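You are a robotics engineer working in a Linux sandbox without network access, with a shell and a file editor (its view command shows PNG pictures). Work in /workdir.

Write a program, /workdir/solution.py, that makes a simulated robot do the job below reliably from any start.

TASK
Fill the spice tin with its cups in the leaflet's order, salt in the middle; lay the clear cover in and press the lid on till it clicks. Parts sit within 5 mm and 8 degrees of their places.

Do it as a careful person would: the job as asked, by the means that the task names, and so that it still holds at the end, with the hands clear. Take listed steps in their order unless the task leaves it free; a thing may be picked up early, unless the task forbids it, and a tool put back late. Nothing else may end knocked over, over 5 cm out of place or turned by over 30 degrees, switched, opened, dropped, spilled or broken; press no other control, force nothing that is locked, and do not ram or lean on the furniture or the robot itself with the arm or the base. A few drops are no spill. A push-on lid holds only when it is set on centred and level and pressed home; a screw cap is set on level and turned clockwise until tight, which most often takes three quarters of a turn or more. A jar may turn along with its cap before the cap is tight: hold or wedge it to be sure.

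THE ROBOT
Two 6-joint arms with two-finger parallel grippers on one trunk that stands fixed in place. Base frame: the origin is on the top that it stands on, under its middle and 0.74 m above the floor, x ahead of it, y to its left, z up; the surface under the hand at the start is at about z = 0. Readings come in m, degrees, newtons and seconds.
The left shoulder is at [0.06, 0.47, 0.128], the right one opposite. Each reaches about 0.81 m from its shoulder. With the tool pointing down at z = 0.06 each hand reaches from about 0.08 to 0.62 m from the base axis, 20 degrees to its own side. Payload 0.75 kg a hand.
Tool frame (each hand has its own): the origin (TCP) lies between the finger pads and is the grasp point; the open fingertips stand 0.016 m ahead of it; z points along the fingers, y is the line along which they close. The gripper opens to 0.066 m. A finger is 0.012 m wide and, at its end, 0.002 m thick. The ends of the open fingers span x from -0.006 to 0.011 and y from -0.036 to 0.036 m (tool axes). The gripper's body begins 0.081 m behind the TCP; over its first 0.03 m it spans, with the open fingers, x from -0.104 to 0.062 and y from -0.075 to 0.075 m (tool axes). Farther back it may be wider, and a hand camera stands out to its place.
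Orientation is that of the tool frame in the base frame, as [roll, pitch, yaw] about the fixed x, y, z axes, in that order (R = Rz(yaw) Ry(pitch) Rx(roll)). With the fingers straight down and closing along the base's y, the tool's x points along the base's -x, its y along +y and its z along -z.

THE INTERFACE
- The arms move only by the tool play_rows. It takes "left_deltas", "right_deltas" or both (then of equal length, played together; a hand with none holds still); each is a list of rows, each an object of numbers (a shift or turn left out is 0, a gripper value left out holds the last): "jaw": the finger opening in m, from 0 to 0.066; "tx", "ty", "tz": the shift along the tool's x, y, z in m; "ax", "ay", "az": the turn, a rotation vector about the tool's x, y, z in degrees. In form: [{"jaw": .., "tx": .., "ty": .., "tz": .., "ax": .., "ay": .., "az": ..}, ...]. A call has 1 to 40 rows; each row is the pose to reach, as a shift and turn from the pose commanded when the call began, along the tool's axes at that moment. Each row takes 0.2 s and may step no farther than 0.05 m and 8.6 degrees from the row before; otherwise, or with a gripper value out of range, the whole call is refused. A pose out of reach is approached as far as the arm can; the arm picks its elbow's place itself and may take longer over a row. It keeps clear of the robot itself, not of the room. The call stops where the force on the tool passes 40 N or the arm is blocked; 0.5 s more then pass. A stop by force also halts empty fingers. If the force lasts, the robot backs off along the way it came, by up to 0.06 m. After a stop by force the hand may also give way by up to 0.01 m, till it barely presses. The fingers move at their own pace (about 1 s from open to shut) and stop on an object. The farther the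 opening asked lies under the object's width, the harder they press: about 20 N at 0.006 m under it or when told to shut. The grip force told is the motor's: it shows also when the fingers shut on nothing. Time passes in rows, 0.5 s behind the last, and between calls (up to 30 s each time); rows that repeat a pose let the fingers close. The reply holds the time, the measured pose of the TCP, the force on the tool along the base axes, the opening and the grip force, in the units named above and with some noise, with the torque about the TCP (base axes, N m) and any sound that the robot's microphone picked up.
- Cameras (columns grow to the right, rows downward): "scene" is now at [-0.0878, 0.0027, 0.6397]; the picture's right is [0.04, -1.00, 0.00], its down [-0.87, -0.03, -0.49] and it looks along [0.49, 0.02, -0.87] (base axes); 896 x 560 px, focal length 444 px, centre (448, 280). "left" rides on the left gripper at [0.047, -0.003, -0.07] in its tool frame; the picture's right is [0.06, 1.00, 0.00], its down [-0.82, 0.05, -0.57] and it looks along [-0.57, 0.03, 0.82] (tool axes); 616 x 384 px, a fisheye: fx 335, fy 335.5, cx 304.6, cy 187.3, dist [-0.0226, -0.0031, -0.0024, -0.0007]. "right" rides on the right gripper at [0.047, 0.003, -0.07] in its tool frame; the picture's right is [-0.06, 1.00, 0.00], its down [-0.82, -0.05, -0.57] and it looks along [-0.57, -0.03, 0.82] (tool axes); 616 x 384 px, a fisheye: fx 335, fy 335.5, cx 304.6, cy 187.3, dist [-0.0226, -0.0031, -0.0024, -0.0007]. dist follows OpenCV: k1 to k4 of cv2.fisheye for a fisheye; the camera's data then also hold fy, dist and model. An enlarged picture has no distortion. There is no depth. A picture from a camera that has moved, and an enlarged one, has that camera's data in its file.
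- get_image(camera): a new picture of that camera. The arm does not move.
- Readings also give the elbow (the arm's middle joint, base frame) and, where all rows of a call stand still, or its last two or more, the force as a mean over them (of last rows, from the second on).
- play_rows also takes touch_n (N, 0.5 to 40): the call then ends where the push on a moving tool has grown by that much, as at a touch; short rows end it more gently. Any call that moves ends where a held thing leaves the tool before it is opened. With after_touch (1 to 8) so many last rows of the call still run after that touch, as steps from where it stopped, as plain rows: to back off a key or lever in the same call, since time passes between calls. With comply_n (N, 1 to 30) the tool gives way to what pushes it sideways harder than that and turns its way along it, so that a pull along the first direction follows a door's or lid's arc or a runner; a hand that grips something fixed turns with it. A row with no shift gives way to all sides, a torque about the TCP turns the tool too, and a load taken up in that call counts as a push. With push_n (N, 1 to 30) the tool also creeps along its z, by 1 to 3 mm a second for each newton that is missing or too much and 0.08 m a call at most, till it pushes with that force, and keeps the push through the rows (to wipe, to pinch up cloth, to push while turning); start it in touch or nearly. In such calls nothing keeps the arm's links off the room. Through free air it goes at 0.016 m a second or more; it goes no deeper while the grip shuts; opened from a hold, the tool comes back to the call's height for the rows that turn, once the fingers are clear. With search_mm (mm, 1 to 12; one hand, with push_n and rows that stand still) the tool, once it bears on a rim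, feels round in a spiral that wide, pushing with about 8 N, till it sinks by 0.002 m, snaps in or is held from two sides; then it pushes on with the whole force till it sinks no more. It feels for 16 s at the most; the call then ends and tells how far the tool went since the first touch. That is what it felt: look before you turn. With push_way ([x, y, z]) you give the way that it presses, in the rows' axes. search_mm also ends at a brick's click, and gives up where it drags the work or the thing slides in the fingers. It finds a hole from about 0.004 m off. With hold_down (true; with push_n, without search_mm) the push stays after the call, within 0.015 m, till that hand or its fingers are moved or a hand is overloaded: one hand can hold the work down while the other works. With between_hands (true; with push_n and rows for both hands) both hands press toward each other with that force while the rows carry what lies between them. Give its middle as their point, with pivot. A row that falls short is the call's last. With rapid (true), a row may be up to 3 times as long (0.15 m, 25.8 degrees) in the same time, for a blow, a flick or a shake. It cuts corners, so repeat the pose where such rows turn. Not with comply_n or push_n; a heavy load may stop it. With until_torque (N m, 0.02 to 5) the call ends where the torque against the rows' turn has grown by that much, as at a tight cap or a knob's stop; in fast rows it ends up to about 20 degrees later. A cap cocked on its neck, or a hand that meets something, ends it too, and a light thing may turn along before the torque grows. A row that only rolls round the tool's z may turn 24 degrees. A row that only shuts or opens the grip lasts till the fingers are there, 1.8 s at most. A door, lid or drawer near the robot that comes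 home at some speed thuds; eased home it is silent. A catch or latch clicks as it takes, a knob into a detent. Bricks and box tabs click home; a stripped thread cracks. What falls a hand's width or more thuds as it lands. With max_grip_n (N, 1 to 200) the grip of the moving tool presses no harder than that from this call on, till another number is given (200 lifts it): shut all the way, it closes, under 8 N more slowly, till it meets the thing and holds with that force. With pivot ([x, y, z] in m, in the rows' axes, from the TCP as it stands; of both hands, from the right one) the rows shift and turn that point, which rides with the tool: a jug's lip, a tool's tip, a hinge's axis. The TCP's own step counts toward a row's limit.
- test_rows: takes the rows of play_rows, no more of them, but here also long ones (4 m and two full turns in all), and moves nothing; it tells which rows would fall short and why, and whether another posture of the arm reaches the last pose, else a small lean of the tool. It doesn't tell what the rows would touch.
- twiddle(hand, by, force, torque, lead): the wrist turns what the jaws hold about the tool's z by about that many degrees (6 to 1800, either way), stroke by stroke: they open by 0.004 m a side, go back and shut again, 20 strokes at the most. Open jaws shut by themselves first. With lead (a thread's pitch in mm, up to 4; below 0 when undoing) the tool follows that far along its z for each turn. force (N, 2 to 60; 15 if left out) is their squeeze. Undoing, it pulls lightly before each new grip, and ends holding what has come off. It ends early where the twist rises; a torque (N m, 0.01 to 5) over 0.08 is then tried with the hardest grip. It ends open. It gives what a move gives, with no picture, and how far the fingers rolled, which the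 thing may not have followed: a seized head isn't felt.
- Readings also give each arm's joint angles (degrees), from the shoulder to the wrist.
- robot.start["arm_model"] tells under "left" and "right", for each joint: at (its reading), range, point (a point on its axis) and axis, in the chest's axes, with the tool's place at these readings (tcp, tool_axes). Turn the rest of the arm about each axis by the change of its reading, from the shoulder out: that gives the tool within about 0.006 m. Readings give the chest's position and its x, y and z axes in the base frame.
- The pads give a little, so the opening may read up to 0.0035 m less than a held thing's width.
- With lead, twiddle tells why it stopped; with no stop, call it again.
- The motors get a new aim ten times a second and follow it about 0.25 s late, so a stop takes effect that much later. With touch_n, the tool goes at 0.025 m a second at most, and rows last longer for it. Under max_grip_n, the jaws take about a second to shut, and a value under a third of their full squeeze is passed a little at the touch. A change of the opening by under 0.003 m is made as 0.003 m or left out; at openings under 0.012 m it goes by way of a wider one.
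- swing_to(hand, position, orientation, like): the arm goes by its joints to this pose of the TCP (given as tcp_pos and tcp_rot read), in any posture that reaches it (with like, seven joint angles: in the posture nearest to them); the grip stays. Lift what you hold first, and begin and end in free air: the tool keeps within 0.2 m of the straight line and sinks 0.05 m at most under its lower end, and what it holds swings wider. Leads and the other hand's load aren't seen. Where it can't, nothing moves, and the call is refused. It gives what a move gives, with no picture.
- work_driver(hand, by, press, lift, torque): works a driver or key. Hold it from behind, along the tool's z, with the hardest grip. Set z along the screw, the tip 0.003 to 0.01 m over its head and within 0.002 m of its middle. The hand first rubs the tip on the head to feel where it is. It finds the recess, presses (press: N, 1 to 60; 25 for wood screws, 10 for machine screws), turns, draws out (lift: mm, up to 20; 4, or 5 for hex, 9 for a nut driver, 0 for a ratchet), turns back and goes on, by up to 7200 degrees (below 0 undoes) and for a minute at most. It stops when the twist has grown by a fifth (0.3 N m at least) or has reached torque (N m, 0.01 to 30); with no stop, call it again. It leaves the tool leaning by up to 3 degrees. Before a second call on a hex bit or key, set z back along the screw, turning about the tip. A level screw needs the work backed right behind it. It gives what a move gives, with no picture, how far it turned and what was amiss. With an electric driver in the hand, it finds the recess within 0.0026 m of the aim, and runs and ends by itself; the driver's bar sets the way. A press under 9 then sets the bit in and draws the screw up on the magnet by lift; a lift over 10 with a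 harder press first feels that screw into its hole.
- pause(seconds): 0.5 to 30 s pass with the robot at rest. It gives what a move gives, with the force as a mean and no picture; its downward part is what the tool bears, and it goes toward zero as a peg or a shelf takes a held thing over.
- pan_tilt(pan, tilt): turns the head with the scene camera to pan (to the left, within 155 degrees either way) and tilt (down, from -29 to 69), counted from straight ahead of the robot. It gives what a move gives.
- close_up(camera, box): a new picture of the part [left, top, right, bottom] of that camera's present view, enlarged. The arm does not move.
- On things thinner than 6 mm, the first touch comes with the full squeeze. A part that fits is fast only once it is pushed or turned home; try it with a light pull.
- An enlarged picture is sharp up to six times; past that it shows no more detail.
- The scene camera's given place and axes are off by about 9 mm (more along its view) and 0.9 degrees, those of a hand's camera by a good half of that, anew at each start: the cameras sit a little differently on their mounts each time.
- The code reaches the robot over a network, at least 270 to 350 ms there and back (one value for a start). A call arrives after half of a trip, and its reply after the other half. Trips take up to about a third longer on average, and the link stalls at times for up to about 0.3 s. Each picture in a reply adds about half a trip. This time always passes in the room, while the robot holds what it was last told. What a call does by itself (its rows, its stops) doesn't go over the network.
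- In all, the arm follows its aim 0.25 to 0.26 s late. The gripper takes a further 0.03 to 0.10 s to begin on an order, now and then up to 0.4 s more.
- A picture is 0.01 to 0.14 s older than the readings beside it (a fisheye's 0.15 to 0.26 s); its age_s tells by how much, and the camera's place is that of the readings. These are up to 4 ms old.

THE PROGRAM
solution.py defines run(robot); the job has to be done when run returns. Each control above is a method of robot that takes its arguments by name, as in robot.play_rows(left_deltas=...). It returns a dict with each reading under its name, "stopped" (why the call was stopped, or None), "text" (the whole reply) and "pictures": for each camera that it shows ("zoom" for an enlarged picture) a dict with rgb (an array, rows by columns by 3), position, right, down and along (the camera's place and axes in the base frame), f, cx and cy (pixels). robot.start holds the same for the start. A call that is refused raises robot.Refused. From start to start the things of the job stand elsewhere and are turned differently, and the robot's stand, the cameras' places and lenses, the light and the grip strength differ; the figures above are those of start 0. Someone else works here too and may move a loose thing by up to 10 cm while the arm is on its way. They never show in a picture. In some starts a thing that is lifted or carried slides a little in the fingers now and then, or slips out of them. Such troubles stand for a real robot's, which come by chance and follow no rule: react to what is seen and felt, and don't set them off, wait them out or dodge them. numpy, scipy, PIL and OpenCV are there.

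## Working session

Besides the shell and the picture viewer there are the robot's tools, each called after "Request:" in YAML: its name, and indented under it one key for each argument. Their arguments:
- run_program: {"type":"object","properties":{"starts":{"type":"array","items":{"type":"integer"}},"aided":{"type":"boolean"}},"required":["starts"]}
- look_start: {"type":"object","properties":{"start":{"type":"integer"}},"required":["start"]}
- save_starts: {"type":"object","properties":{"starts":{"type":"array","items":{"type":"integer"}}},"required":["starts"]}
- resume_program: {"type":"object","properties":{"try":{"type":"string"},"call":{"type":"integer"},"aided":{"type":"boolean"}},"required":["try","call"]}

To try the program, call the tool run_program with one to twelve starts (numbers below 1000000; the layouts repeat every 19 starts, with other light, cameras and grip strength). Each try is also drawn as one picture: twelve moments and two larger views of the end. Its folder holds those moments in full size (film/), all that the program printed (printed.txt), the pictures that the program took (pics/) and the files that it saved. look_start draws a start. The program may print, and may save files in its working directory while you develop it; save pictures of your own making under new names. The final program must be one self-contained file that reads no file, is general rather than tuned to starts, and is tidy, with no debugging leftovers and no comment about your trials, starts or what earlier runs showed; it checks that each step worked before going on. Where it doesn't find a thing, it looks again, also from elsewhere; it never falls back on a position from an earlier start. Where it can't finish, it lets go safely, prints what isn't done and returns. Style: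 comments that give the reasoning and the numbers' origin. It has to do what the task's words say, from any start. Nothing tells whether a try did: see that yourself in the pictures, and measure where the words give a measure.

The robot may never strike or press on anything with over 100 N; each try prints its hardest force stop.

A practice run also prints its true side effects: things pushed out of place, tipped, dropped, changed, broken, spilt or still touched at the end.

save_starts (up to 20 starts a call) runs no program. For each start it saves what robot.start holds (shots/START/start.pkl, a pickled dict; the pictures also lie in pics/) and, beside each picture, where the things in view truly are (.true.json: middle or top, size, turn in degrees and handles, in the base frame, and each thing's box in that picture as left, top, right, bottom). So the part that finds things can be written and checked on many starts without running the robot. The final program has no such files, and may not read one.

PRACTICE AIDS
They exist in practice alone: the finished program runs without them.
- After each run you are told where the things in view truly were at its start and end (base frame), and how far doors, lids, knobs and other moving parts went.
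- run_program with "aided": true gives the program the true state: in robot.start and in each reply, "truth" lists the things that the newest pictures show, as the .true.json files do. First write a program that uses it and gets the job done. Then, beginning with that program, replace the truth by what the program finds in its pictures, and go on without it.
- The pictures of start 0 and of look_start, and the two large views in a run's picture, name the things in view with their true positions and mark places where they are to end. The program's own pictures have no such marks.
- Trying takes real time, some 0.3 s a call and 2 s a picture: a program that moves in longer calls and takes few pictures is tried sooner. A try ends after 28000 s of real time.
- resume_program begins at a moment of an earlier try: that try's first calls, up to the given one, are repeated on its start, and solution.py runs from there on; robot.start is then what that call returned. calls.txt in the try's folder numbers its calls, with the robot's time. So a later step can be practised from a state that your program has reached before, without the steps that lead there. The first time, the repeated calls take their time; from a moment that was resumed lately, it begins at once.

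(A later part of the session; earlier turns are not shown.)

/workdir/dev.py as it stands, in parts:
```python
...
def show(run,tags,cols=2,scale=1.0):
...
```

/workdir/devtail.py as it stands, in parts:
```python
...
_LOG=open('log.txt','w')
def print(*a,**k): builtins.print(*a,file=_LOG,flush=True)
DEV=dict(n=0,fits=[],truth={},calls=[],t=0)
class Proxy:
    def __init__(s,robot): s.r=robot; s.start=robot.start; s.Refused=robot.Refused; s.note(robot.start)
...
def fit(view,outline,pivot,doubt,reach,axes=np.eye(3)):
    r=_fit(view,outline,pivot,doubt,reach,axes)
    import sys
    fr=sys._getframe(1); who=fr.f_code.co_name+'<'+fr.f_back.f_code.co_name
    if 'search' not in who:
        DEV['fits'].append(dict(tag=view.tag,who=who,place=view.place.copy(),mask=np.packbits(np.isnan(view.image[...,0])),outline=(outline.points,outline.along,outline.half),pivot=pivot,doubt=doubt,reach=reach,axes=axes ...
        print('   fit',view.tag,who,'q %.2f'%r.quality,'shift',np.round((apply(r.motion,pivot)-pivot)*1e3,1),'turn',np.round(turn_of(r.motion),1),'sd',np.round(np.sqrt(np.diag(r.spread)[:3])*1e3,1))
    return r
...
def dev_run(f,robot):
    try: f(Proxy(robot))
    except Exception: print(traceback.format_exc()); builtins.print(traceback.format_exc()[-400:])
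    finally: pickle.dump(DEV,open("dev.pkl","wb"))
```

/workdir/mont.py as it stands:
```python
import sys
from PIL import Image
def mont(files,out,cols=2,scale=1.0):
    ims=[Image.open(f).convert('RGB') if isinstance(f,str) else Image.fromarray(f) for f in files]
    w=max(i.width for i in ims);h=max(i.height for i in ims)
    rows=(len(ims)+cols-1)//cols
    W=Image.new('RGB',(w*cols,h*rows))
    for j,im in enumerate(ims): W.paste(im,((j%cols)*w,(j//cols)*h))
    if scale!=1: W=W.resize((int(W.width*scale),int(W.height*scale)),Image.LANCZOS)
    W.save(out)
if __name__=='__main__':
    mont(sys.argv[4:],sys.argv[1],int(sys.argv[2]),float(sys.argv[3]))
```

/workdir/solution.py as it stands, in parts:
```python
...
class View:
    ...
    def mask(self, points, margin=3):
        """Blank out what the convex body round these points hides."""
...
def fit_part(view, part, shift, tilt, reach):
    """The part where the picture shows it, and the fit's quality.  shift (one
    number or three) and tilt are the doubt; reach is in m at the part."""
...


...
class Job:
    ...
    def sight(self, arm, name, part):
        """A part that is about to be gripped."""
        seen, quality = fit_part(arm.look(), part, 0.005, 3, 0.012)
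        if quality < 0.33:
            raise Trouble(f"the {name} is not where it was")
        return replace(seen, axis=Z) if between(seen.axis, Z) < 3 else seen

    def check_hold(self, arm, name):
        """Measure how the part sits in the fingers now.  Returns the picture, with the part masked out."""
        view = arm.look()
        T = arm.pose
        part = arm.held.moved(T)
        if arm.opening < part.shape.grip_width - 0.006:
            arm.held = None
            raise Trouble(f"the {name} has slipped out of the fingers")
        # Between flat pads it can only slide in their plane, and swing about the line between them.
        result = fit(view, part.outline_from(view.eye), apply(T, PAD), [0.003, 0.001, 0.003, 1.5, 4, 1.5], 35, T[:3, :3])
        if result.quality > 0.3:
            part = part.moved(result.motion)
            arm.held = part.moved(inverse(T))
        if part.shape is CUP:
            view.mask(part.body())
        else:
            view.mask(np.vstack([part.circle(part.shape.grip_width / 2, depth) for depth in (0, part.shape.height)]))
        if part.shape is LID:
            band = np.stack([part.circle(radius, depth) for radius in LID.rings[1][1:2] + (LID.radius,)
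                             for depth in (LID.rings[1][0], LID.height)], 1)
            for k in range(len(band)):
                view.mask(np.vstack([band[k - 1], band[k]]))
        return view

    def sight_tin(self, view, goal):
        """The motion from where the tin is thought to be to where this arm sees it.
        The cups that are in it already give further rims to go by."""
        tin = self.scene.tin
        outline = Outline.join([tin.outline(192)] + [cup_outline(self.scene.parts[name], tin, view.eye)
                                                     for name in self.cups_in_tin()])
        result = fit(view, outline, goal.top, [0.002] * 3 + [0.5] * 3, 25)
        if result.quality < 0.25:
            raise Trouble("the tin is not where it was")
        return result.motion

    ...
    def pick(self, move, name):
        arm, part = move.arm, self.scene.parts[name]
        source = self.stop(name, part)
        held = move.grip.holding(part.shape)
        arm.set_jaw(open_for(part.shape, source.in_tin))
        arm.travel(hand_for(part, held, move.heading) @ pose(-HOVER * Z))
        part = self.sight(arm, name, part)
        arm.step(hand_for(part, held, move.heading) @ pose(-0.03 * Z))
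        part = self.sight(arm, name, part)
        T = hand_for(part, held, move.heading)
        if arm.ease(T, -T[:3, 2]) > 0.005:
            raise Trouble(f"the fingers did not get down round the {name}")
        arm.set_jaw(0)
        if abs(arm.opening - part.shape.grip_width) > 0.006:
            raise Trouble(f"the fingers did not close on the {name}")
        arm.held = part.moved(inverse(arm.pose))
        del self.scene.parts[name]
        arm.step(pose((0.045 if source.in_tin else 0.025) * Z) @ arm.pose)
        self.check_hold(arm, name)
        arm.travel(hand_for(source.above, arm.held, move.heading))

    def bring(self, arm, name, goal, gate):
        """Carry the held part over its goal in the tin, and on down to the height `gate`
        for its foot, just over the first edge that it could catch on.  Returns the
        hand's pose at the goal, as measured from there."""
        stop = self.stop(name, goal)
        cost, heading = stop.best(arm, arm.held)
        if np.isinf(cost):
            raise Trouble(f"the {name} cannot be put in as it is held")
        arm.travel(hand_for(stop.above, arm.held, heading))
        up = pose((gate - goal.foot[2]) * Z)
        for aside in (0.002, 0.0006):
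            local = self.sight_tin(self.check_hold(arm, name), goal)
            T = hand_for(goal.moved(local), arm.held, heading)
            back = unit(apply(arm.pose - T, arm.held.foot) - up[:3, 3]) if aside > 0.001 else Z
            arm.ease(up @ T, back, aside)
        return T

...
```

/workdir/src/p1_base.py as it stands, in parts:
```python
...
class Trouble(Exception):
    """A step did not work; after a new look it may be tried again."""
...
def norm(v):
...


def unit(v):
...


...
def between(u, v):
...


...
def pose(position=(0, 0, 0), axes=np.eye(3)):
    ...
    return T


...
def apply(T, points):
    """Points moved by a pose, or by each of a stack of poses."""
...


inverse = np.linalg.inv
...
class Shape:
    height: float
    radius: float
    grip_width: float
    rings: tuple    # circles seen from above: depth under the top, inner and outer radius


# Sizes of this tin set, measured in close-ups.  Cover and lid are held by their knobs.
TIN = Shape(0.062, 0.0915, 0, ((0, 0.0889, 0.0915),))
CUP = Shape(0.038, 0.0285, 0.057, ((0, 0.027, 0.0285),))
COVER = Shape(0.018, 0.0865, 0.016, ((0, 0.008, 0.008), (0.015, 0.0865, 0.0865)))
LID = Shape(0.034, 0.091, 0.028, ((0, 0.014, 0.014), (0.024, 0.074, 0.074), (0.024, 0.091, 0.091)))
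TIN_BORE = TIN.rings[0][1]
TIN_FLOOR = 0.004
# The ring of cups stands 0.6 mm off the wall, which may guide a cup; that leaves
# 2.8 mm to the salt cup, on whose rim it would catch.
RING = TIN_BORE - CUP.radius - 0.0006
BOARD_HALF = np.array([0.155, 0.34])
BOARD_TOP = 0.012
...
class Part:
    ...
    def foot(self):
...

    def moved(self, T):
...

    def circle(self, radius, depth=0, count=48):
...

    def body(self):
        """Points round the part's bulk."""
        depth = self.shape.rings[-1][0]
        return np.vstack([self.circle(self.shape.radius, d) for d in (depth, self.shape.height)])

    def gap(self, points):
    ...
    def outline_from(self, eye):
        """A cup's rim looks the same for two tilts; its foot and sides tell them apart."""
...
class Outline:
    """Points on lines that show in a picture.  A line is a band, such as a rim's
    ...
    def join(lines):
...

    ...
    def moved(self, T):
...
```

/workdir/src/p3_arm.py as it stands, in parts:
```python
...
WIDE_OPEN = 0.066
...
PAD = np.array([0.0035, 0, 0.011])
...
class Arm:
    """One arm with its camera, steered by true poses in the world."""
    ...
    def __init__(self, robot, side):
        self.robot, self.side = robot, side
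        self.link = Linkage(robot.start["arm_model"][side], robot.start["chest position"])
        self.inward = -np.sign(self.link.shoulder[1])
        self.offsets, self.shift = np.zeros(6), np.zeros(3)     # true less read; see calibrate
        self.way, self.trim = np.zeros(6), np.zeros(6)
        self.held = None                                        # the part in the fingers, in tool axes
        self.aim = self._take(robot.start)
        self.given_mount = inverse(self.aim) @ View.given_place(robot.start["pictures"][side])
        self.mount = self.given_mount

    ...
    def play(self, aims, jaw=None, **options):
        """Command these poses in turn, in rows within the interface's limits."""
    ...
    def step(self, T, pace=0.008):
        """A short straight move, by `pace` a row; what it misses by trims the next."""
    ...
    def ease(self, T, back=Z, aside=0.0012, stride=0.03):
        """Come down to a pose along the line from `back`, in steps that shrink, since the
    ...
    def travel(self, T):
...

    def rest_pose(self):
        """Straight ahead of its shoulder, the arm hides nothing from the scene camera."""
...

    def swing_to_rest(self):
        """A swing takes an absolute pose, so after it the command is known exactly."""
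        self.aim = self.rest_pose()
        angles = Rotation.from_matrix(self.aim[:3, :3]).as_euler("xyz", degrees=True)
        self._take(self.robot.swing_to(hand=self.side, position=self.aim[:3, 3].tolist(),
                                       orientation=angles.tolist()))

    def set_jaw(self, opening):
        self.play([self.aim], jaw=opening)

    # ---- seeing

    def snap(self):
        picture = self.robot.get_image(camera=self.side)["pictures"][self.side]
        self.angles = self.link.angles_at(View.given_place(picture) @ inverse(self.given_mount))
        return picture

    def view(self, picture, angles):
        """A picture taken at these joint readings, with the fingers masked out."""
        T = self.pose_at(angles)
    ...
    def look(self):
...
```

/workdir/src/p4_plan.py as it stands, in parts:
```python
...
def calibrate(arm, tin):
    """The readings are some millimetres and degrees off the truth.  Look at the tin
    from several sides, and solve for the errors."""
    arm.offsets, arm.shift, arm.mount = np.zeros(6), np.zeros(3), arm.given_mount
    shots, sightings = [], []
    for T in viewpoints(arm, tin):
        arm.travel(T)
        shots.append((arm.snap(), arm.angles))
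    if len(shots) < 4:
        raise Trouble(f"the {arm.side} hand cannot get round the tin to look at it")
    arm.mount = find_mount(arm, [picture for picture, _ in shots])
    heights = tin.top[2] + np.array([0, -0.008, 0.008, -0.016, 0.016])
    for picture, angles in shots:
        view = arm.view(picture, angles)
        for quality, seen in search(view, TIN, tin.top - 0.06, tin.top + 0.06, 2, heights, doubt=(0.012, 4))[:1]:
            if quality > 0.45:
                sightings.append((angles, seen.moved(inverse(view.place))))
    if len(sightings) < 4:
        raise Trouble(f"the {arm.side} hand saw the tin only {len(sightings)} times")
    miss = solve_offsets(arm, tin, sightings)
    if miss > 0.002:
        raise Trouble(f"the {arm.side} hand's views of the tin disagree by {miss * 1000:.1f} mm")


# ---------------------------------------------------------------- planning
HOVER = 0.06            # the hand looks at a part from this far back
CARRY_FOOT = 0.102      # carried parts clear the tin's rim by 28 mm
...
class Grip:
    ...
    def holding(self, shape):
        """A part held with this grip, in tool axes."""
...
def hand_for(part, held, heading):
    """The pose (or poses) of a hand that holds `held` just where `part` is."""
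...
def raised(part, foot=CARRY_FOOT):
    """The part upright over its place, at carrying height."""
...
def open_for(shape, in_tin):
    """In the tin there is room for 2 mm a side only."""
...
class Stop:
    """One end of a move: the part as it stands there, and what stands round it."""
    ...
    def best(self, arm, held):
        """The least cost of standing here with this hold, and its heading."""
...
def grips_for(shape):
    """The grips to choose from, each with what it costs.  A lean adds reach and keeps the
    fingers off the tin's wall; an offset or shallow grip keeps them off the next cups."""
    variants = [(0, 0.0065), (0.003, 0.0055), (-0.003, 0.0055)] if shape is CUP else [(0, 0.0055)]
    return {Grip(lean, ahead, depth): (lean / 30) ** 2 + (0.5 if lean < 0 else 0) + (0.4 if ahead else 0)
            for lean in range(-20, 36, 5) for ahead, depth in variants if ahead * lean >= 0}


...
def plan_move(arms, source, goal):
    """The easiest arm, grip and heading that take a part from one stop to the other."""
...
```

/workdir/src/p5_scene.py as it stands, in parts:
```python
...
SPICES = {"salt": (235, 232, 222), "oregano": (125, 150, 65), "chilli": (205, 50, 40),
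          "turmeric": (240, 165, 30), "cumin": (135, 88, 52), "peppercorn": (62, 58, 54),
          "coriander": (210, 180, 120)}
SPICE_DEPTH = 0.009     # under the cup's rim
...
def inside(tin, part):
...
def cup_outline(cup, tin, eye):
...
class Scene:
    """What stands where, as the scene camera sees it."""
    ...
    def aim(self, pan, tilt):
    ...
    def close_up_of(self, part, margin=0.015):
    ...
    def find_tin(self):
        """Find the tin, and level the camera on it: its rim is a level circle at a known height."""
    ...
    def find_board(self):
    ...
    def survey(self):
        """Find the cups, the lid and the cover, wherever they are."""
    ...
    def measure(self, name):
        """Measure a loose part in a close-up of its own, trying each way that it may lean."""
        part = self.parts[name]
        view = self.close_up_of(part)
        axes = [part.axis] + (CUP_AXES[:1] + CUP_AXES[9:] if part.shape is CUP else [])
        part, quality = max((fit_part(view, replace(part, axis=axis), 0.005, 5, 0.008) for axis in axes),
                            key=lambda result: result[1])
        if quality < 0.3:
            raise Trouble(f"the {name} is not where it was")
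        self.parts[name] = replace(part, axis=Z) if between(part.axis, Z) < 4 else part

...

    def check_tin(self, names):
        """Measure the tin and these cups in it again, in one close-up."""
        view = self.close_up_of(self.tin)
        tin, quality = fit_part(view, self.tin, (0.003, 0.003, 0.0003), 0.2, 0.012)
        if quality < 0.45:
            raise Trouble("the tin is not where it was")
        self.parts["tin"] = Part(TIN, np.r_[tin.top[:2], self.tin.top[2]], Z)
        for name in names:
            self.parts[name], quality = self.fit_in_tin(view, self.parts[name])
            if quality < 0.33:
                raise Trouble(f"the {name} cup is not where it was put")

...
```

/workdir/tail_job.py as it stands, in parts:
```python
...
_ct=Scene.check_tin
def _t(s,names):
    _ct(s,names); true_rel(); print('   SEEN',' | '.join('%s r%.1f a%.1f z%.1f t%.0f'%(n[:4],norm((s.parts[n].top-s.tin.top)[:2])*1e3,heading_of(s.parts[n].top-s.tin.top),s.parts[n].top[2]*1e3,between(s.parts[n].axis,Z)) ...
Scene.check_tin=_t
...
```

```bash
cd /workdir && cat runs/015_start0/log.txt | cut -c1-190 | grep -v "fit_part<<genexpr>" | head -90
```

```text
   fit 006_zoom fit_part<find_tin q 0.71 shift [ 1.6 -0.3 -1.8] turn [-0.1 -0.9  0. ] sd [0.2 0.  0.3]
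   fit 006_zoom fit_part<find_tin q 0.43 shift [-2.9  0.1  3.6] turn [-0.1 -0.9  0. ] sd [0.1 0.  0.2]
   fit 005_scene find_board<prepare q 0.65 shift [-0.9 -0.   4. ] turn [ 0.   0.  -0.8] sd [0.3 0.2 0.3]
   fit 013_left find_mount<calibrate q 0.83 shift [-1.2 -2.9 -2.3] turn [ 0.2 -0.1 -0.1] sd [0.4 0.6 0.3]
CAL left 6 miss 0.4 [ 0.2 -0.4  0.3  0.3 -0.2  0.7] [ 9.7 -5.5  3.8] [1.4 2.8 2.4] [0.  0.2 0.3]
   fit 026_right find_mount<calibrate q 0.86 shift [ -1.6  -1.  -11.5] turn [ 0.7 -0.4 -0.1] sd [0.4 0.6 0.2]
CAL right 6 miss 0.3 [-0.7 -0.  -0.   0.2  3.4 -0.9] [18.4 -1.2 -0.2] [ 2.3  1.4 11.8] [-0.   0.4  0.4]
salt right Grip(lean=10, ahead=0, depth=0.0065) 145.0 0.2111878656824281
   fit 041_right fit_part<sight q 0.72 shift [2.8 3.2 1.6] turn [-0.4  0.2  0. ] sd [0.  0.  0.1]
   step[41] z 80.0 err r,t,z [ 2.3 -0.4  1.6] rot [-0.1 -0.4  0.2] way [-1. -1.  1.] trim [ 0.04 -0.    0.19] bend 128
   fit 043_right fit_part<sight q 0.74 shift [-0.1  0.   0.1] turn [-0.  -0.1  0. ] sd [0.  0.  0.1]
   step[43] z 59.0 err r,t,z [0.6 0.5 0.8] rot [ 0.  -0.1 -0.1] way [-1. -1.  1.] trim [-0.02 -0.06  0.25] bend 130
   step[44] z 51.9 err r,t,z [-0.7 -0.3 -0.1] rot [0.  0.2 0. ] way [-1. -1.  1.] trim [ 0.03 -0.08  0.23] bend 131
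   step[45] z 49.0 err r,t,z [ 0.3 -0.   0.1] rot [0.1 0.1 0. ] way [-1. -1.  1.] trim [ 0.09 -0.    0.33] bend 131
   step[47] z 72.3 err r,t,z [-1.4 -0.1 -1. ] rot [-0.1  0.3  0.1] way [-1.  1. -1.] trim [0.08 0.04 0.24] bend 129
   fit 049_right check_hold<_c q 0.66 shift [-0.4  0.2  0.6] turn [ 0.4 -0.1 -0.8] sd [0. 0. 0.]
   held salt [ 1.3 -0.1  3.4] axis [-10.    0.2] op 0.0557
   fit 052_right check_hold<_c q 0.68 shift [-0.1 -0.1  0.1] turn [-0.  -0.4 -1. ] sd [0. 0. 0.]
   held salt [ 1.4 -0.2  3.3] axis [-9.6  0.3] op 0.0557
   fit 052_right sight_tin<bring q 0.70 shift [-0.8  0.3  0.3] turn [ 0.1  0.  -0. ] sd [0.4 0.2 0.1]
   step[52] z 114.1 err r,t,z [ 0.6  0.2 -0.5] rot [-0.1 -0.   0.4] way [-1. -1.  1.] trim [-0.03  0.06  0.04] bend 55
   step[53] z 104.4 err r,t,z [-0.2  0.7 -1.8] rot [ 0.3  0.1 -0.3] way [-1. -1.  1.] trim [-0.02  0.12 -0.04] bend 56
   fit 055_right check_hold<_c q 0.69 shift [-0.1  0.   0. ] turn [-0.   0.1 -1.5] sd [0. 0. 0.]
   held salt [ 1.5 -0.1  3.2] axis [-9.7  0.3] op 0.0557
   fit 055_right sight_tin<bring q 0.72 shift [-0.9  0.4  0.8] turn [ 0.2 -0.   0. ] sd [0.3 0.2 0. ]
   step[55] z 101.4 err r,t,z [ 0.2 -0.4 -1.8] rot [ 0.1  0.1 -0.2] way [-1. -1.  1.] trim [ 0.02  0.25 -0.02] bend 57
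   step[56] z 92.0 err r,t,z [ 0.8 -0.8  2.6] rot [-0.1 -0.  -0.3] way [ 1. -1.  1.] trim [0.04 0.3  0.36] bend 58
   step[57] z 80.8 err r,t,z [0.2 0.1 0.8] rot [-0.1 -0.   0.1] way [ 1. -1.  1.] trim [0.02 0.28 0.42] bend 60
   step[58] z 69.9 err r,t,z [1.1 0.2 1.1] rot [-0.1 -0.   0.1] way [ 1. -1.  1.] trim [-0.02  0.36  0.68] bend 60
   step[59] z 61.7 err r,t,z [-0.8  0.4 -0.3] rot [-0.   0.   0.3] way [-1. -1.  1.] trim [-0.05  0.28  0.49] bend 62
   step[60] z 58.5 err r,t,z [-0.5  0.5 -0.2] rot [-0.  -0.3 -0.1] way [-1. -1.  1.] trim [-0.09  0.1   0.13] bend 62
left -0.00024183217882475794
   step[62] z 74.8 err r,t,z [-0.1 -1.  -2. ] rot [ 0.2  0.1 -0.3] way [ 1.  1. -1.] trim [0.02 0.19 0.06] bend 61
   step[63] z 112.6 err r,t,z [-0.5 -0.2 -1.7] rot [ 0.   0.1 -0.1] way [ 1.  1. -1.] trim [ 0.04  0.22 -0.07] bend 59
   fit 066_zoom fit_part<check_tin q 0.71 shift [0. 0. 0.] turn [0. 0. 0.] sd [0.1 0.  0.2]
   fit 066_zoom fit_in_tin<check_tin q 0.82 shift [ 0.3 -0.2 -1.3] turn [ 0.2 -0.3  0. ] sd [0.5 0.  0.8]
   fit 066_zoom fit_in_tin<check_tin q 0.81 shift [ 0. -0.  0.] turn [0. 0. 0.] sd [0. 0. 0.]
   TRUE tin [ 0.32  -0.005  0.043] | salt r0 a0.0 z35 t0
   SEEN salt r0.6 a-162.2 z54.0 t0
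oregano right Grip(lean=20, ahead=0, depth=0.0065) 150.0 0.7258447428978794
   fit 070_right fit_part<sight q 0.65 shift [2.2 2.3 0.6] turn [-0.5 -0.   0. ] sd [0.  0.  0.1]
   step[70] z 81.3 err r,t,z [1.6 0.1 2. ] rot [-0.2 -0.2  0.1] way [-1. -1.  1.] trim [-0.09 -0.04  0.21] bend 113
   fit 072_right fit_part<sight q 0.63 shift [-0.2 -0.1  0.5] turn [-0.  0.  0.] sd [0.  0.  0.1]
   step[72] z 60.3 err r,t,z [0.5 0.2 0.9] rot [ 0.3 -0.1 -0.3] way [-1. -1.  1.] trim [-0.01 -0.09  0.25] bend 115
   step[73] z 53.7 err r,t,z [ 0.4 -0.6  0.5] rot [ 0. -0.  0.] way [ 1. -1.  1.] trim [ 0.07 -0.09  0.33] bend 115
   step[74] z 49.2 err r,t,z [ 0.3 -0.9 -0.9] rot [-0.1  0.   0.1] way [ 1. -1.  1.] trim [0.15 0.01 0.34] bend 115
   step[76] z 70.3 err r,t,z [-0.4  0.7 -3.6] rot [-0.1  0.4  0.5] way [ 1.  1. -1.] trim [0.06 0.34 0.27] bend 113
   fit 078_right check_hold<_c q 0.61 shift [-0.2  1.   0.4] turn [ 0.3  0.1 -0.4] sd [0. 0. 0.]
   held oregano [-0.1 -0.1  3.2] axis [-19.4  -0.2] op 0.0563
   fit 081_right check_hold<_c q 0.58 shift [ 0.  -0.2  0.1] turn [ 0.2 -0.1 -0.2] sd [0. 0. 0.]
   held oregano [ 0.  -0.2  3. ] axis [-19.2  -0.1] op 0.0563
   fit 081_right sight_tin<bring q 0.56 shift [-1.3 -0.7 -0.4] turn [-0.  -0.2 -0.1] sd [0.7 0.6 0.5]
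   step[81] z 113.2 err r,t,z [ 0.2 -0.9 -0.1] rot [-0.1  0.2  0.1] way [ 1. -1.  1.] trim [0.04 0.15 0.27] bend 54
   step[82] z 104.9 err r,t,z [ 0.8 -2.  -0.1] rot [-0.1  0.   0.1] way [ 1. -1.  1.] trim [0.15 0.28 0.5 ] bend 54
   step[83] z 101.2 err r,t,z [ 0.4  1.  -0.3] rot [-0.1  0.1  0.1] way [ 1. -1.  1.] trim [0.08 0.37 0.62] bend 54
   fit 085_right check_hold<_c q 0.61 shift [-0. -0.  0.] turn [-0.   0.  -0.3] sd [0. 0. 0.]
   held oregano [ 0.1 -0.1  3. ] axis [-19.2  -0.2] op 0.0563
   fit 085_right sight_tin<bring q 0.46 shift [-0.8 -1.3  0.4] turn [ 0.1  0.3 -0.1] sd [0.6 0.1 0.1]
   step[85] z 100.1 err r,t,z [ 0.1  0.7 -2.1] rot [ 0.1  0.  -0.1] way [-1. -1.  1.] trim [0.04 0.43 0.48] bend 54
   step[86] z 101.0 err r,t,z [-0.6  0.7 -1.3] rot [ 0.1  0.3 -0.2] way [-1. -1. -1.] trim [0.   0.51 0.51] bend 54
   step[87] z 101.3 err r,t,z [ 1.7  0.4 -1. ] rot [ 0.  -0.3  0. ] way [-1. -1. -1.] trim [-0.02  0.63  0.56] bend 54
   step[88] z 98.9 err r,t,z [-0.3  0.1 -3.3] rot [0.1 0.1 0.1] way [-1. -1. -1.] trim [-0.    0.72  0.35] bend 55
   step[89] z 88.7 err r,t,z [-2.6 -0.9  1.7] rot [-0.   0.3  0.3] way [-1. -1.  1.] trim [0.07 0.46 0.12] bend 56
   step[90] z 80.7 err r,t,z [-0.  -1.2  4. ] rot [-0.  -0.   0.1] way [ 1. -1.  1.] trim [0.14 0.31 0.34] bend 57
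   step[91] z 70.1 err r,t,z [ 1.3 -1.2  1.4] rot [-0.1 -0.2 -0. ] way [ 1. -1.  1.] trim [0.2  0.37 0.59] bend 58
   step[92] z 61.9 err r,t,z [0.5 0.4 0.5] rot [-0.  -0.  -0.1] way [ 1. -1.  1.] trim [0.15 0.39 0.68] bend 58
   step[93] z 58.3 err r,t,z [-0.1  0.8  0.5] rot [-0.  -0.1  0.1] way [-1. -1.  1.] trim [0.1  0.31 0.58] bend 59
left 0.000546698370403699
   step[95] z 71.7 err r,t,z [ 0.2  1.5 -3.2] rot [ 0.2 -0.1 -0.1] way [-1.  1.  1.] trim [0.04 0.4  0.32] bend 60
   step[96] z 107.4 err r,t,z [-1.   0.7 -1.9] rot [ 0.  -0.1 -0.1] way [-1.  1.  1.] trim [-0.01  0.28 -0.11] bend 62
   fit 099_zoom fit_part<check_tin q 0.71 shift [ 0. -0. -0.] turn [0. 0. 0.] sd [0.1 0.  0.2]
   fit 099_zoom fit_in_tin<check_tin q 0.82 shift [ 0.7  0.  -1.1] turn [ 0.1 -0.3  0. ] sd [0.5 0.  0.8]
   fit 099_zoom fit_in_tin<check_tin q 0.81 shift [ 0. -0.  0.] turn [0. 0. 0.] sd [0. 0. 0.]
   fit 099_zoom fit_in_tin<check_tin q 0.74 shift [ 0.1  0.8 -2.1] turn [ 0.1 -0.6  0. ] sd [0.5 0.1 0.8]
   fit 099_zoom fit_in_tin<check_tin q 0.73 shift [-0.  0.  0.] turn [0. 0. 0.] sd [0. 0. 0.]
   TRUE tin [ 0.32  -0.005  0.043] | salt r0 a0.0 z35 t0 | oreg r60 a91.9 z35 t0
   SEEN salt r0.6 a-165.6 z54.0 t0 | oreg r60.4 a91.3 z54.0 t0
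chilli right Grip(lean=20, ahead=0, depth=0.0065) 40.0 0.9960942057858027
   fit 103_right fit_part<sight q 0.62 shift [-3.3 -0.3  1.2] turn [ 0.5 -0.2  0. ] sd [0.1 0.  0.1]
   step[103] z 82.6 err r,t,z [-0.1 -0.5 -0.4] rot [ 0.1  0.3 -0.2] way [ 1. -1.  1.] trim [0.04 0.14 0.24] bend 46
   fit 105_right fit_part<sight q 0.61 shift [-0.1  0.2  0.4] turn [ 0.3 -0.1  0. ] sd [0.  0.  0.1]
   step[105] z 62.5 err r,t,z [ 0.3  1.4 -0.7] rot [ 0.   0.2 -0.1] way [ 1. -1. -1.] trim [-0.05  0.29  0.47] bend 45
   step[106] z 58.2 err r,t,z [-0.3  1.2  0.8] rot [-0.1  0.   0.3] way [-1. -1. -1.] trim [-0.12  0.21  0.42] bend 45
   step[107] z 55.3 err r,t,z [-0.1 -0.5  0.1] rot [-0.1 -0.1  0.3] way [-1. -1. -1.] trim [-0.08  0.14  0.28] bend 45
   step[109] z 72.9 err r,t,z [-0.4 -0.4 -6.2] rot [ 0.1  0.3 -0.2] way [-1.  1. -1.] trim [-0.06  0.36  0.02] bend 42
   fit 111_right check_hold<_c q 0.34 shift [ 4.8  6.3 10.2] turn [-3.4  6.3 -1. ] sd [0.1 0.1 0.1]
   held chilli [-8.8  1.8 -3.6] axis [-26.5  -1.4] op 0.0557
   [111] stopped in row 1 (right hand): the held thing left the tool; the commanded pose is now the measured one
Traceback (most recent call last):
  File "solution.py", line 1283, in dev_run
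```

```bash
cd /workdir && rm -f pics/a.png && cat > t6.py <<'E'
exec(open('dev.py').read())
run=sorted(glob.glob('runs/'+sys.argv[1]+'*'))[0]
show(run,sys.argv[2:],2 if len(sys.argv)<7 else 3,1.3 if len(sys.argv)<7 else 1)
E
python t6.py 015 103 105 111 085; python - <<'E'
import pickle
D=pickle.load(open('/workdir/runs/015_start0/dev.pkl','rb'))
for c in D['calls'][-6:]:
    r=c[3]; print(c[0],c[1],r.get('t'),r.get('right_tcp_pos'),r.get('right_opening'),r.get('right_gripper_force'),r.get('right_ft_force'),r.get('stopped'))
    for t in r.get('truth') or []:
        if 'chilli' in t['name']: print(t)
print(D['calls'][-1][3]['text'])
E
```

```text
106 play_rows 208.7 [0.4698, 0.0034, 0.0631] 0.0659 0.0 [-2.6, -3.4, 0.4] None
{'name': 'chilli cup', 'centre': [0.477, -0.005, 0.031], 'size': [0.057, 0.057, 0.038], 'yaw': -90.0, 'tilt': 0, 'foot_top_z': [0.012, 0.05]}
107 play_rows 209.7 [0.4718, 0.003, 0.0602] 0.0659 0.0 [-2.9, -2.8, -0.5] None
{'name': 'chilli cup', 'centre': [0.477, -0.005, 0.031], 'size': [0.057, 0.057, 0.038], 'yaw': -90.0, 'tilt': 0, 'foot_top_z': [0.012, 0.05]}
108 play_rows 211.6 [0.4733, 0.0045, 0.0591] 0.055 19.5 [-0.8, -1.3, 0.6] None
{'name': 'chilli cup', 'centre': [0.479, -0.004, 0.031], 'size': [0.057, 0.057, 0.038], 'yaw': -90.0, 'tilt': 0, 'foot_top_z': [0.012, 0.05]}
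109 play_rows 213.2 [0.4734, 0.0039, 0.0778] 0.0557 0.0 [0.9, 1.0, -1.1] None
{'name': 'chilli cup', 'centre': [0.478, -0.004, 0.032], 'size': [0.057, 0.057, 0.038], 'yaw': -94.0, 'tilt': 0, 'foot_top_z': [0.013, 0.051]}
110 get_image None None None None None None
{'name': 'chilli cup', 'centre': [0.476, -0.003, 0.031], 'size': [0.057, 0.057, 0.038], 'yaw': -94.0, 'tilt': 0, 'foot_top_z': [0.012, 0.05]}
111 play_rows 214.4 [0.4736, 0.0036, 0.0818] 0.0 15.4 [-0.1, 1.6, -2.6] stopped in row 1 (right hand): the held thing left the tool; the commanded pose is now the measured one
{'name': 'chilli cup', 'centre': [0.476, -0.003, 0.031], 'size': [0.057, 0.057, 0.038], 'yaw': -94.0, 'tilt': 0, 'foot_top_z': [0.012, 0.05]}
t: 214.4
left_tcp_pos: [0.3001, 0.4745, 0.2113]
left_tcp_rot: [-179.7, 0.9, -179.5]
left_ft_force: [-0.5, -0.7, 0.2]
left_moment: [0.03, 0.02, 0.02]
left_opening: 0.0659
left_gripper_force: 0.0
left_joint angles: [-1.3, -23.0, 0.0, 116.1, 0.3, 86.0, -0.9]
left_elbow: [-0.0018, 0.469, 0.427]
right_tcp_pos: [0.4736, 0.0036, 0.0818]
right_tcp_rot: [178.9, 23.7, -140.2]
right_ft_force: [-0.1, 1.6, -2.6]
right_moment: [0.08, -0.05, -0.01]
right_opening: 0.0
right_gripper_force: 15.4
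right_joint angles: [49.8, 44.1, 0.0, 53.0, -3.4, 59.5, 10.9]
right_elbow: [0.2219, -0.278, 0.302]
right joints allow a turn about the tool's z of: [160.0, -180.0]
chest position: [0.0001, -0.0001, 0.128]
chest axes: [[1.0, 0.0, 0.0], [0.0, 1.0, 0.0], [0.0, 0.0, 1.0]]
head pan, tilt: [0.0, 57.0]
stopped in row 1 (right hand): the held thing left the tool; the commanded pose is now the measured one
```

View /workdir/pics/a.png

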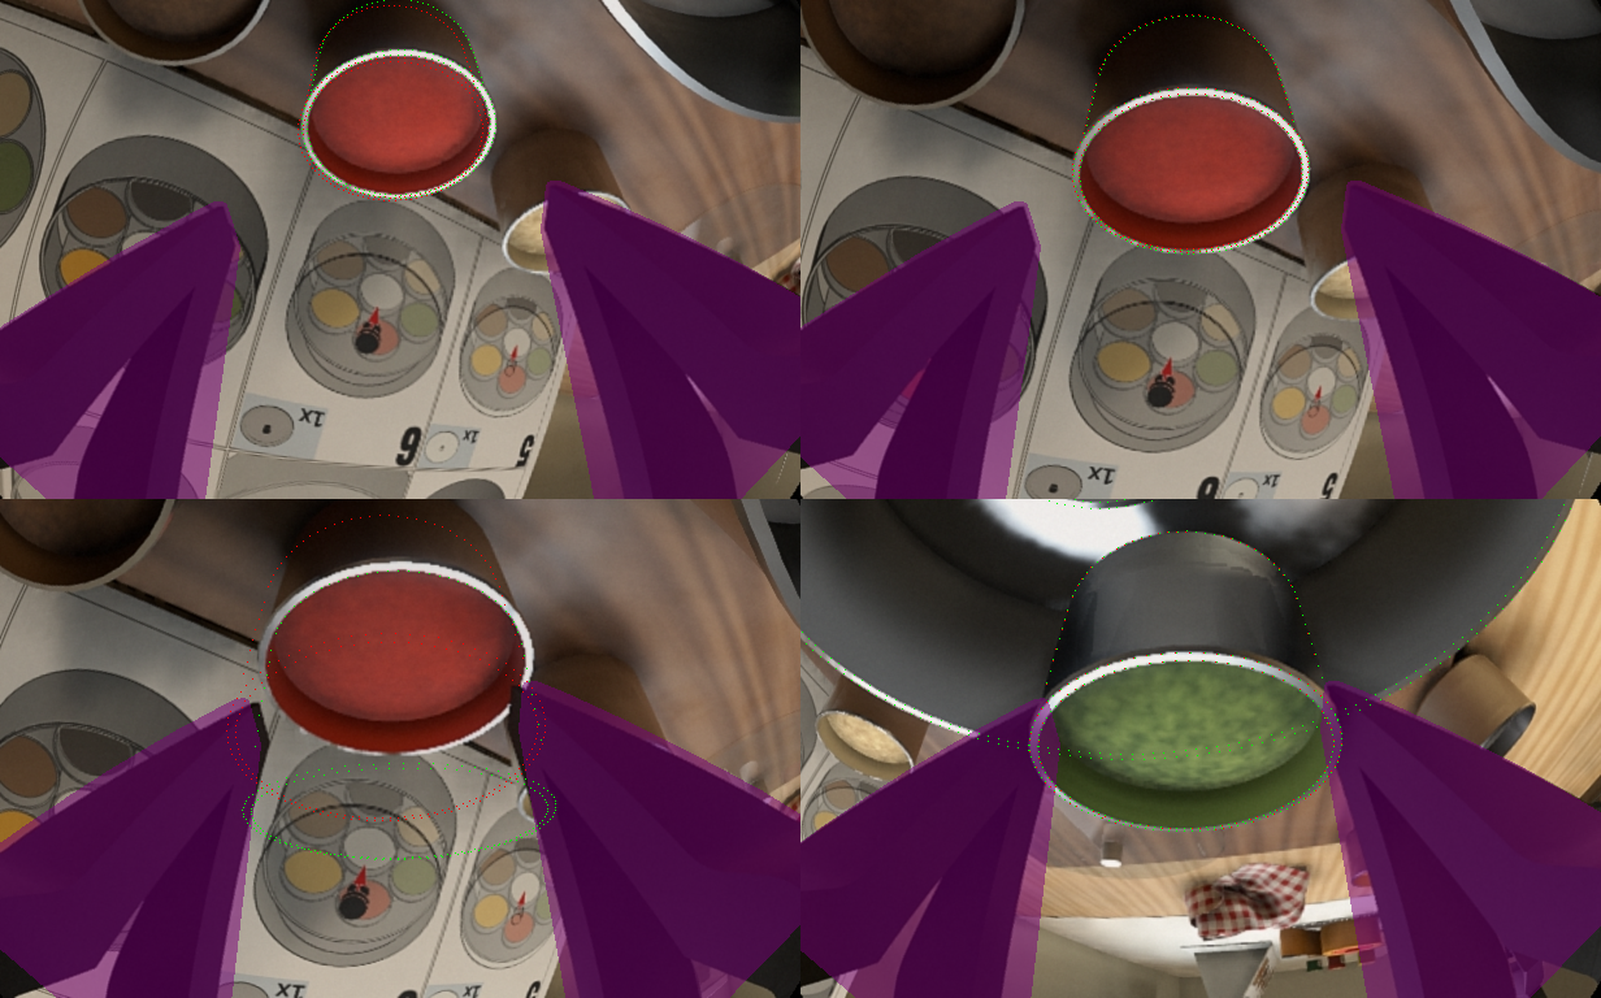

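```bash
cd /workdir
cat > src/p6_job.py <<'E'
# ---------------------------------------------------------------- the job

ORDER = {"salt": None, "oregano": 90, "chilli": 30, "turmeric": -30,
         "cumin": -90, "peppercorn": -150, "coriander": 150}


class Job:
    def __init__(self, robot):
        self.robot = robot
        self.arms = [Arm(robot, side) for side in ("left", "right")]
        self.scene = Scene(robot)
        self.order = ORDER
        self.covered = self.shut = False

    def stop(self, name, part):
        tin = self.scene.tin
        in_tin = part.shape is CUP and inside(tin, part)
        above = raised(part)
        if in_tin:      # pass the rim well inside it
            above = above.moved(pose(0.25 * (tin.top - part.top) * [1, 1, 0]))
        others = [other for key, other in self.scene.parts.items() if key != name]
        return Stop(part, others, self.scene.board, above, in_tin)

    # ---- what a hand's camera measures

    def sight(self, arm, name, part):
        """A part that is about to be gripped."""
        seen, quality = fit_part(arm.look(), part, 0.005, 3, 0.012)
        if quality < part.shape.least:
            raise Trouble(f"the {name} is not where it was")
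        return replace(seen, axis=Z) if between(seen.axis, Z) < 3 else seen

    def check_hold(self, arm, name):
        """Measure how the part sits in the fingers now.  Returns the picture, with the part masked out."""
        for _ in range(2):
            if not arm.holds():
                raise Trouble(f"the {name} has slipped out of the fingers")
            view = arm.look()
            T = arm.pose
            part = arm.held.moved(T)
            # Between flat pads it can only slide in their plane, and swing about the line between them.
            result = fit(view, part.outline_from(view.eye), apply(T, PAD),
                         [0.003, 0.001, 0.004, 1.5, 4, 1.5], 45, T[:3, :3])
            if result.quality > part.shape.least:
                break
            arm.set_jaw(0)
        else:
            raise Trouble(f"the {name} does not sit in the fingers as it should")
        part = part.moved(result.motion)
        arm.held = part.moved(inverse(T))
        for piece in part.opaque():
            view.mask(piece)
        return view

    def sight_tin(self, view, goal):
        """The motion from where the tin is thought to be to where this arm sees it.
        The cups that are in it already give further rims to go by."""
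        tin = self.scene.tin
        outline = Outline.join([tin.outline(192)] + [cup_outline(self.scene.parts[name], tin, view.eye)
                                                     for name in self.scene.names_in_tin()])
        result = fit(view, outline, goal.top, [0.002] * 3 + [0.5] * 3, 25)
        if result.quality < 0.25:
            raise Trouble("the tin is not where it was")
        return result.motion

    # ---- picking up and putting down

    def pick(self, move, name):
        arm, part = move.arm, self.scene.parts[name]
        source = self.stop(name, part)
        held = move.grip.holding(part.shape)
        opening = open_for(part.shape, source.in_tin)
        arm.set_jaw(opening)
        arm.travel(hand_for(part, held, move.heading) @ pose(-HOVER * Z))
        part = self.sight(arm, name, part)
        arm.step(hand_for(part, held, move.heading) @ pose(-0.035 * Z))
        part = self.sight(arm, name, part)
        T = hand_for(part, held, move.heading)
        if arm.ease(T, -T[:3, 2]) > 0.005:
            raise Trouble(f"the fingers did not get down round the {name}")
        arm.set_jaw(0)
        if abs(arm.opening - part.shape.grip_width) > 0.006:
            arm.set_jaw(opening)
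            raise Trouble(f"the fingers did not close on the {name}")
        arm.held = part.moved(inverse(arm.pose))
        del self.scene.parts[name]
        arm.step(pose((0.045 if source.in_tin else 0.025) * Z) @ arm.pose)
        self.check_hold(arm, name)
        arm.travel(hand_for(source.above, arm.held, move.heading))

    def bring(self, arm, name, goal, gate):
        """Carry the held part over its goal in the tin, and on down to the height `gate`
        for its foot, just over the first edge that it could catch on.  Returns the
        hand's pose at the goal, as measured from there."""
        stop = self.stop(name, goal)
        cost, heading = stop.best(arm, arm.held)
        if np.isinf(cost):
            raise Trouble(f"the {name} cannot be put in as it is held")
        arm.travel(hand_for(stop.above, arm.held, heading))
        up = pose((gate - goal.foot[2]) * Z)
        for aside in (0.002, 0.0008):
            local = self.sight_tin(self.check_hold(arm, name), goal)
            T = hand_for(goal.moved(local), arm.held, heading)
            back = unit(apply(arm.pose - T, arm.held.foot) - up[:3, 3]) if aside > 0.001 else Z
            arm.ease(up @ T, back, aside)
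        return T

    def release(self, arm, opening):
        arm.set_jaw(opening)
        arm.held = None
        self.withdraw(arm)

    def withdraw(self, arm):
        """Back out along the fingers, and go to rest."""
        if arm.pose[2, 3] < 0.16:
            arm.step(arm.pose @ pose(-0.025 * Z))
            arm.step(arm.pose @ pose(-(HOVER - 0.025) * Z), 0.02)
        arm.travel(arm.rest_pose())

    def free_spots(self, shape):
        """Stops on the board with room round them, the roomiest first."""
        room = BOARD_HALF - shape.radius - 0.005
        grid = np.array(list(product(np.linspace(-room[0], room[0], 7), np.linspace(-room[1], room[1], 17),
                                     [BOARD_TOP + shape.height])))
        tops = apply(self.scene.board, grid)
        gaps = np.min([norm((tops - other.top)[:, :2]) - other.shape.radius - shape.radius
                       for other in self.scene.parts.values()], 0)
        return [self.stop(None, Part(shape, tops[k], Z)) for k in np.argsort(-gaps)[:30] if gaps[k] > 0.005]

    def set_aside(self, arm):
        """Put what the arm holds down on a free part of the board."""
        part = arm.held.moved(arm.pose)
        arm.step(pose(max(CARRY_FOOT - part.foot[2], 0.005) * Z) @ arm.pose)
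        options = [(*spot.best(arm, arm.held), spot) for spot in self.free_spots(part.shape)]
        cost, heading, spot = min(options, key=lambda option: option[0])
        arm.travel(hand_for(spot.above, arm.held, heading))
        arm.ease(hand_for(spot.part, arm.held, heading), aside=0.005)
        self.release(arm, WIDE_OPEN)

    def take(self, name, goal):
        self.scene.measure(name)
        move = plan_move(self.arms, self.stop(name, self.scene.parts[name]), self.stop(name, goal))
        print(name, move.arm.side, move.grip, move.heading, move.cost)
        if np.isinf(move.cost):
            raise Trouble(f"no hand can take the {name} to its place")
        self.pick(move, name)
        return move.arm

    # ---- the steps

    def seated(self, name):
        cup = self.scene.parts.get(name)
        return (cup is not None and between(cup.axis, Z) < 4
                and norm(cup.top - self.scene.seat(self.order[name]).top) < 0.004)

    def put_cup(self, name):
        arm = self.take(name, self.scene.room_at(self.order[name], name))
        goal = self.scene.room_at(self.order[name], name)
        T = self.bring(arm, name, goal, goal.top[2] + 0.007)
        left = arm.ease(pose(0.0005 * Z) @ T, stride=0.012)
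        print("left", left)
        if left > 0.006:
            raise Trouble(f"the {name} cup caught on something on its way in")
        self.release(arm, open_for(CUP, True))
        self.scene.parts[name] = goal
        self.scene.check_tin()

    def put_cover(self):
        goal = Part(COVER, self.scene.seat(None).top + COVER.height * Z, Z)
        arm = self.take("cover", goal)
        T = self.bring(arm, "cover", goal, self.scene.tin.top[2] + 0.007)
        print("left", arm.ease(T, stride=0.012))
        self.release(arm, open_for(COVER, False))
        self.covered = True

    def put_lid(self):
        goal = Part(LID, self.scene.tin.top + LID.height * Z, Z)
        arm = self.take("lid", goal)
        T = self.bring(arm, "lid", goal, self.scene.tin.top[2] + 0.007)
        print("left", arm.ease(pose(-0.008 * Z) @ T, stride=0.006))
        for force in (10, 20, 30):
            reply = arm.play([arm.aim] * 12, push_n=force, push_way=(inverse(arm.aim)[:3, :3] @ -Z).tolist())
            print(force, (arm.pose - T)[:3, 3], reply["text"])
            if "click" in reply["text"]:
                break
        self.release(arm, open_for(LID, False))
        self.shut = True

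    def clear(self):
        """After a trouble: put down what is held, and get the arms out of the way."""
        for arm in self.arms:
            if arm.holds():
                self.set_aside(arm)
            elif norm((arm.pose - arm.rest_pose())[:3, 3]) > 0.03:
                self.withdraw(arm)

    def work(self):
        self.scene.aim(0, 57)
        self.scene.find_tin()
        self.scene.find_board()
        self.scene.survey()
        for arm in self.arms:
            if not arm.calibrated:
                calibrate(arm, self.scene.tin)
                arm.travel(arm.rest_pose())
        while not self.covered and (amiss := [name for name in self.order if not self.seated(name)]):
            self.put_cup(amiss[0])
        if not self.covered:
            self.put_cover()
            self.scene.close_up_of(self.scene.tin)
        self.put_lid()
        self.scene.close_up_of(self.scene.tin)


def run(robot):
    job = Job(robot)
    for arm in job.arms:
        arm.swing_to_rest()
    for _ in range(6):
        try:
            job.clear()
            job.work()
            return
        except Trouble as trouble:
            print("Trouble:", trouble)


E
python - <<'E'
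s=open('src/p1_base.py').read()
s=s.replace('''    rings: tuple    # circles seen from above: depth under the top, inner and outer radius
''','''    least: float    # the least quality of a fit that shows it; the clear cover is faint
    rings: tuple    # circles seen from above: depth under the top, inner and outer radius
''')
s=s.replace("TIN = Shape(0.062, 0.0915, 0, (","TIN = Shape(0.062, 0.0915, 0, 0.45, (").replace("CUP = Shape(0.038, 0.0285, 0.057, (","CUP = Shape(0.038, 0.0285, 0.057, 0.38, (").replace("COVER = Shape(0.018, 0.0865, 0.016, (","COVER = Shape(0.018, 0.0865, 0.016, 0.25, (").replace("LID = Shape(0.034, 0.091, 0.028, (","LID = Shape(0.034, 0.091, 0.028, 0.33, (")
s=s.replace('''# The ring of cups stands 0.6 mm off the wall, which may guide a cup; that leaves
# 2.8 mm to the salt cup, on whose rim it would catch.
RING = TIN_BORE - CUP.radius - 0.0006
''','''RING = (TIN_BORE + CUP.radius) / 2      # halfway between the middle cup and the wall
''')
s=s.replace('''    def body(self):
        """Points round the part's bulk."""
        depth = self.shape.rings[-1][0]
        return np.vstack([self.circle(self.shape.radius, d) for d in (depth, self.shape.height)])
''','''    def opaque(self):
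        """Points round each convex piece that hides what is behind it."""
        height = self.shape.height
        pieces = [np.vstack([self.circle(self.shape.grip_width / 2, depth) for depth in (0, height)])]
        if self.shape is LID:       # a steel ring round a window
            band = np.stack([self.circle(radius, d) for depth, radius, _ in LID.rings[1:] for d in (depth, height)], 1)
            pieces += [np.vstack([band[k - 1], band[k]]) for k in range(len(band))]
        return pieces
''')
open('src/p1_base.py','w').write(s)
s=open('src/p3_arm.py').read()
s=s.replace('''        self.way, self.trim = np.zeros(6), np.zeros(6)
''','''        self.calibrated = False
        self.way, self.trim = np.zeros(6), np.zeros(6)
''')
s=s.replace('''    # ---- seeing
''','''    def holds(self):
        """Whether the fingers still stand as wide as the part; the pads give by up to 3.5 mm."""
        if self.held is not None and self.opening < self.held.shape.grip_width - 0.006:
            self.held = None
        return self.held is not None

    # ---- seeing
''')
open('src/p3_arm.py','w').write(s)
s=open('src/p4_plan.py').read()
s=s.replace('''disagree by {miss * 1000:.1f} mm")
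''','''disagree by {miss * 1000:.1f} mm")
    arm.calibrated = True
''')
s=s.replace('''    variants = [(0, 0.0065), (0.003, 0.0055), (-0.003, 0.0055)] if shape is CUP else [(0, 0.0055)]
    return {Grip(lean, ahead, depth): (lean / 30) ** 2 + (0.5 if lean < 0 else 0) + (0.4 if ahead else 0)
            for lean in range(-20, 36, 5) for ahead, depth in variants if ahead * lean >= 0}''','''    variants = {(0, 0.0055): 0}
    if shape is CUP:
        variants = {(0, 0.015): 0, (0, 0.01): 0.4, (0, 0.0065): 1, (0.003, 0.0055): 1.5, (-0.003, 0.0055): 1.5}
    return {Grip(lean, ahead, depth): cost + (lean / 30) ** 2 + (0.5 if lean < 0 else 0)
            for lean in range(-20, 36, 5) for (ahead, depth), cost in variants.items() if ahead * lean >= 0}''')
open('src/p4_plan.py','w').write(s)
s=open('src/p5_scene.py').read()
s=s.replace('''    def check_tin(self, names):
        """Measure the tin and these cups in it again, in one close-up."""''','''    def names_in_tin(self):
        return [name for name, part in self.parts.items() if part.shape is CUP and inside(self.tin, part)]

    def check_tin(self):
        """Measure the tin and the cups in it again, in one close-up."""''').replace("        for name in names:\n            self.parts[name], quality = self.fit_in_tin","        for name in self.names_in_tin():\n            self.parts[name], quality = self.fit_in_tin")
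s=s.replace('''        part = self.parts[name]
        view = self.close_up_of(part)
''','''        if name not in self.parts:
            raise Trouble(f"the {name} was not found")
        part = self.parts[name]
        if part.shape is CUP and inside(self.tin, part):
            return
        view = self.close_up_of(part)
''').replace('''        if quality < 0.3:
            raise Trouble(f"the {name} is not where it was")''','''        if quality < part.shape.least:
            raise Trouble(f"the {name} is not where it was")''')
s=s.rstrip()+'''

    def room_at(self, angle, name):
        """The spot within 2 mm of a seat that best clears the other cups' rims, on which a cup
        would catch.  The wall is higher and only guides it, so it needs no margin."""
        seat = self.seat(angle)
        shifts = np.array(list(product(*[np.arange(-0.002, 0.0021, 0.00025)] * 2, [0])))
        tops = seat.top + shifts[norm(shifts) < 0.0021]
        costs = norm(tops - seat.top) ** 2
        costs[norm((tops - self.tin.top)[:, :2]) > TIN_BORE - CUP.radius] = np.inf
        for other in set(self.names_in_tin()) - {name}:
            gaps = norm((tops - self.parts[other].top)[:, :2]) - 2 * CUP.radius
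            costs += 3 * np.maximum(0.0035 - gaps, 0) ** 2
        return Part(CUP, tops[costs.argmin()], Z)


'''
open('src/p5_scene.py','w').write(s)
s=open('devtail.py').read()
s=s.replace("def _t(s,names):\n    _ct(s,names);","def _t(s):\n    names=s.names_in_tin(); _ct(s);")
s=s.replace("if 'search' not in who:","if 'search' not in who:")
s=s.replace("def print(*a,**k): builtins.print(*a,file=_LOG,flush=True)","""def print(*a,**k):
    builtins.print(*a,file=_LOG,flush=True)
    if a and str(a[0]).startswith(('Trouble','Not done','Done')): builtins.print('t=%.0f'%DEV['t'],*a)""")
open('devtail.py','w').write(s)
open('tail_job.py','w').write('''_run=run
def run(robot): dev_run(_run,robot)
''')
E
cat src/p*.py devtail.py tail_job.py > solution.py; python -c "import ast;ast.parse(open('solution.py').read())"
```

```text
(no output)
```

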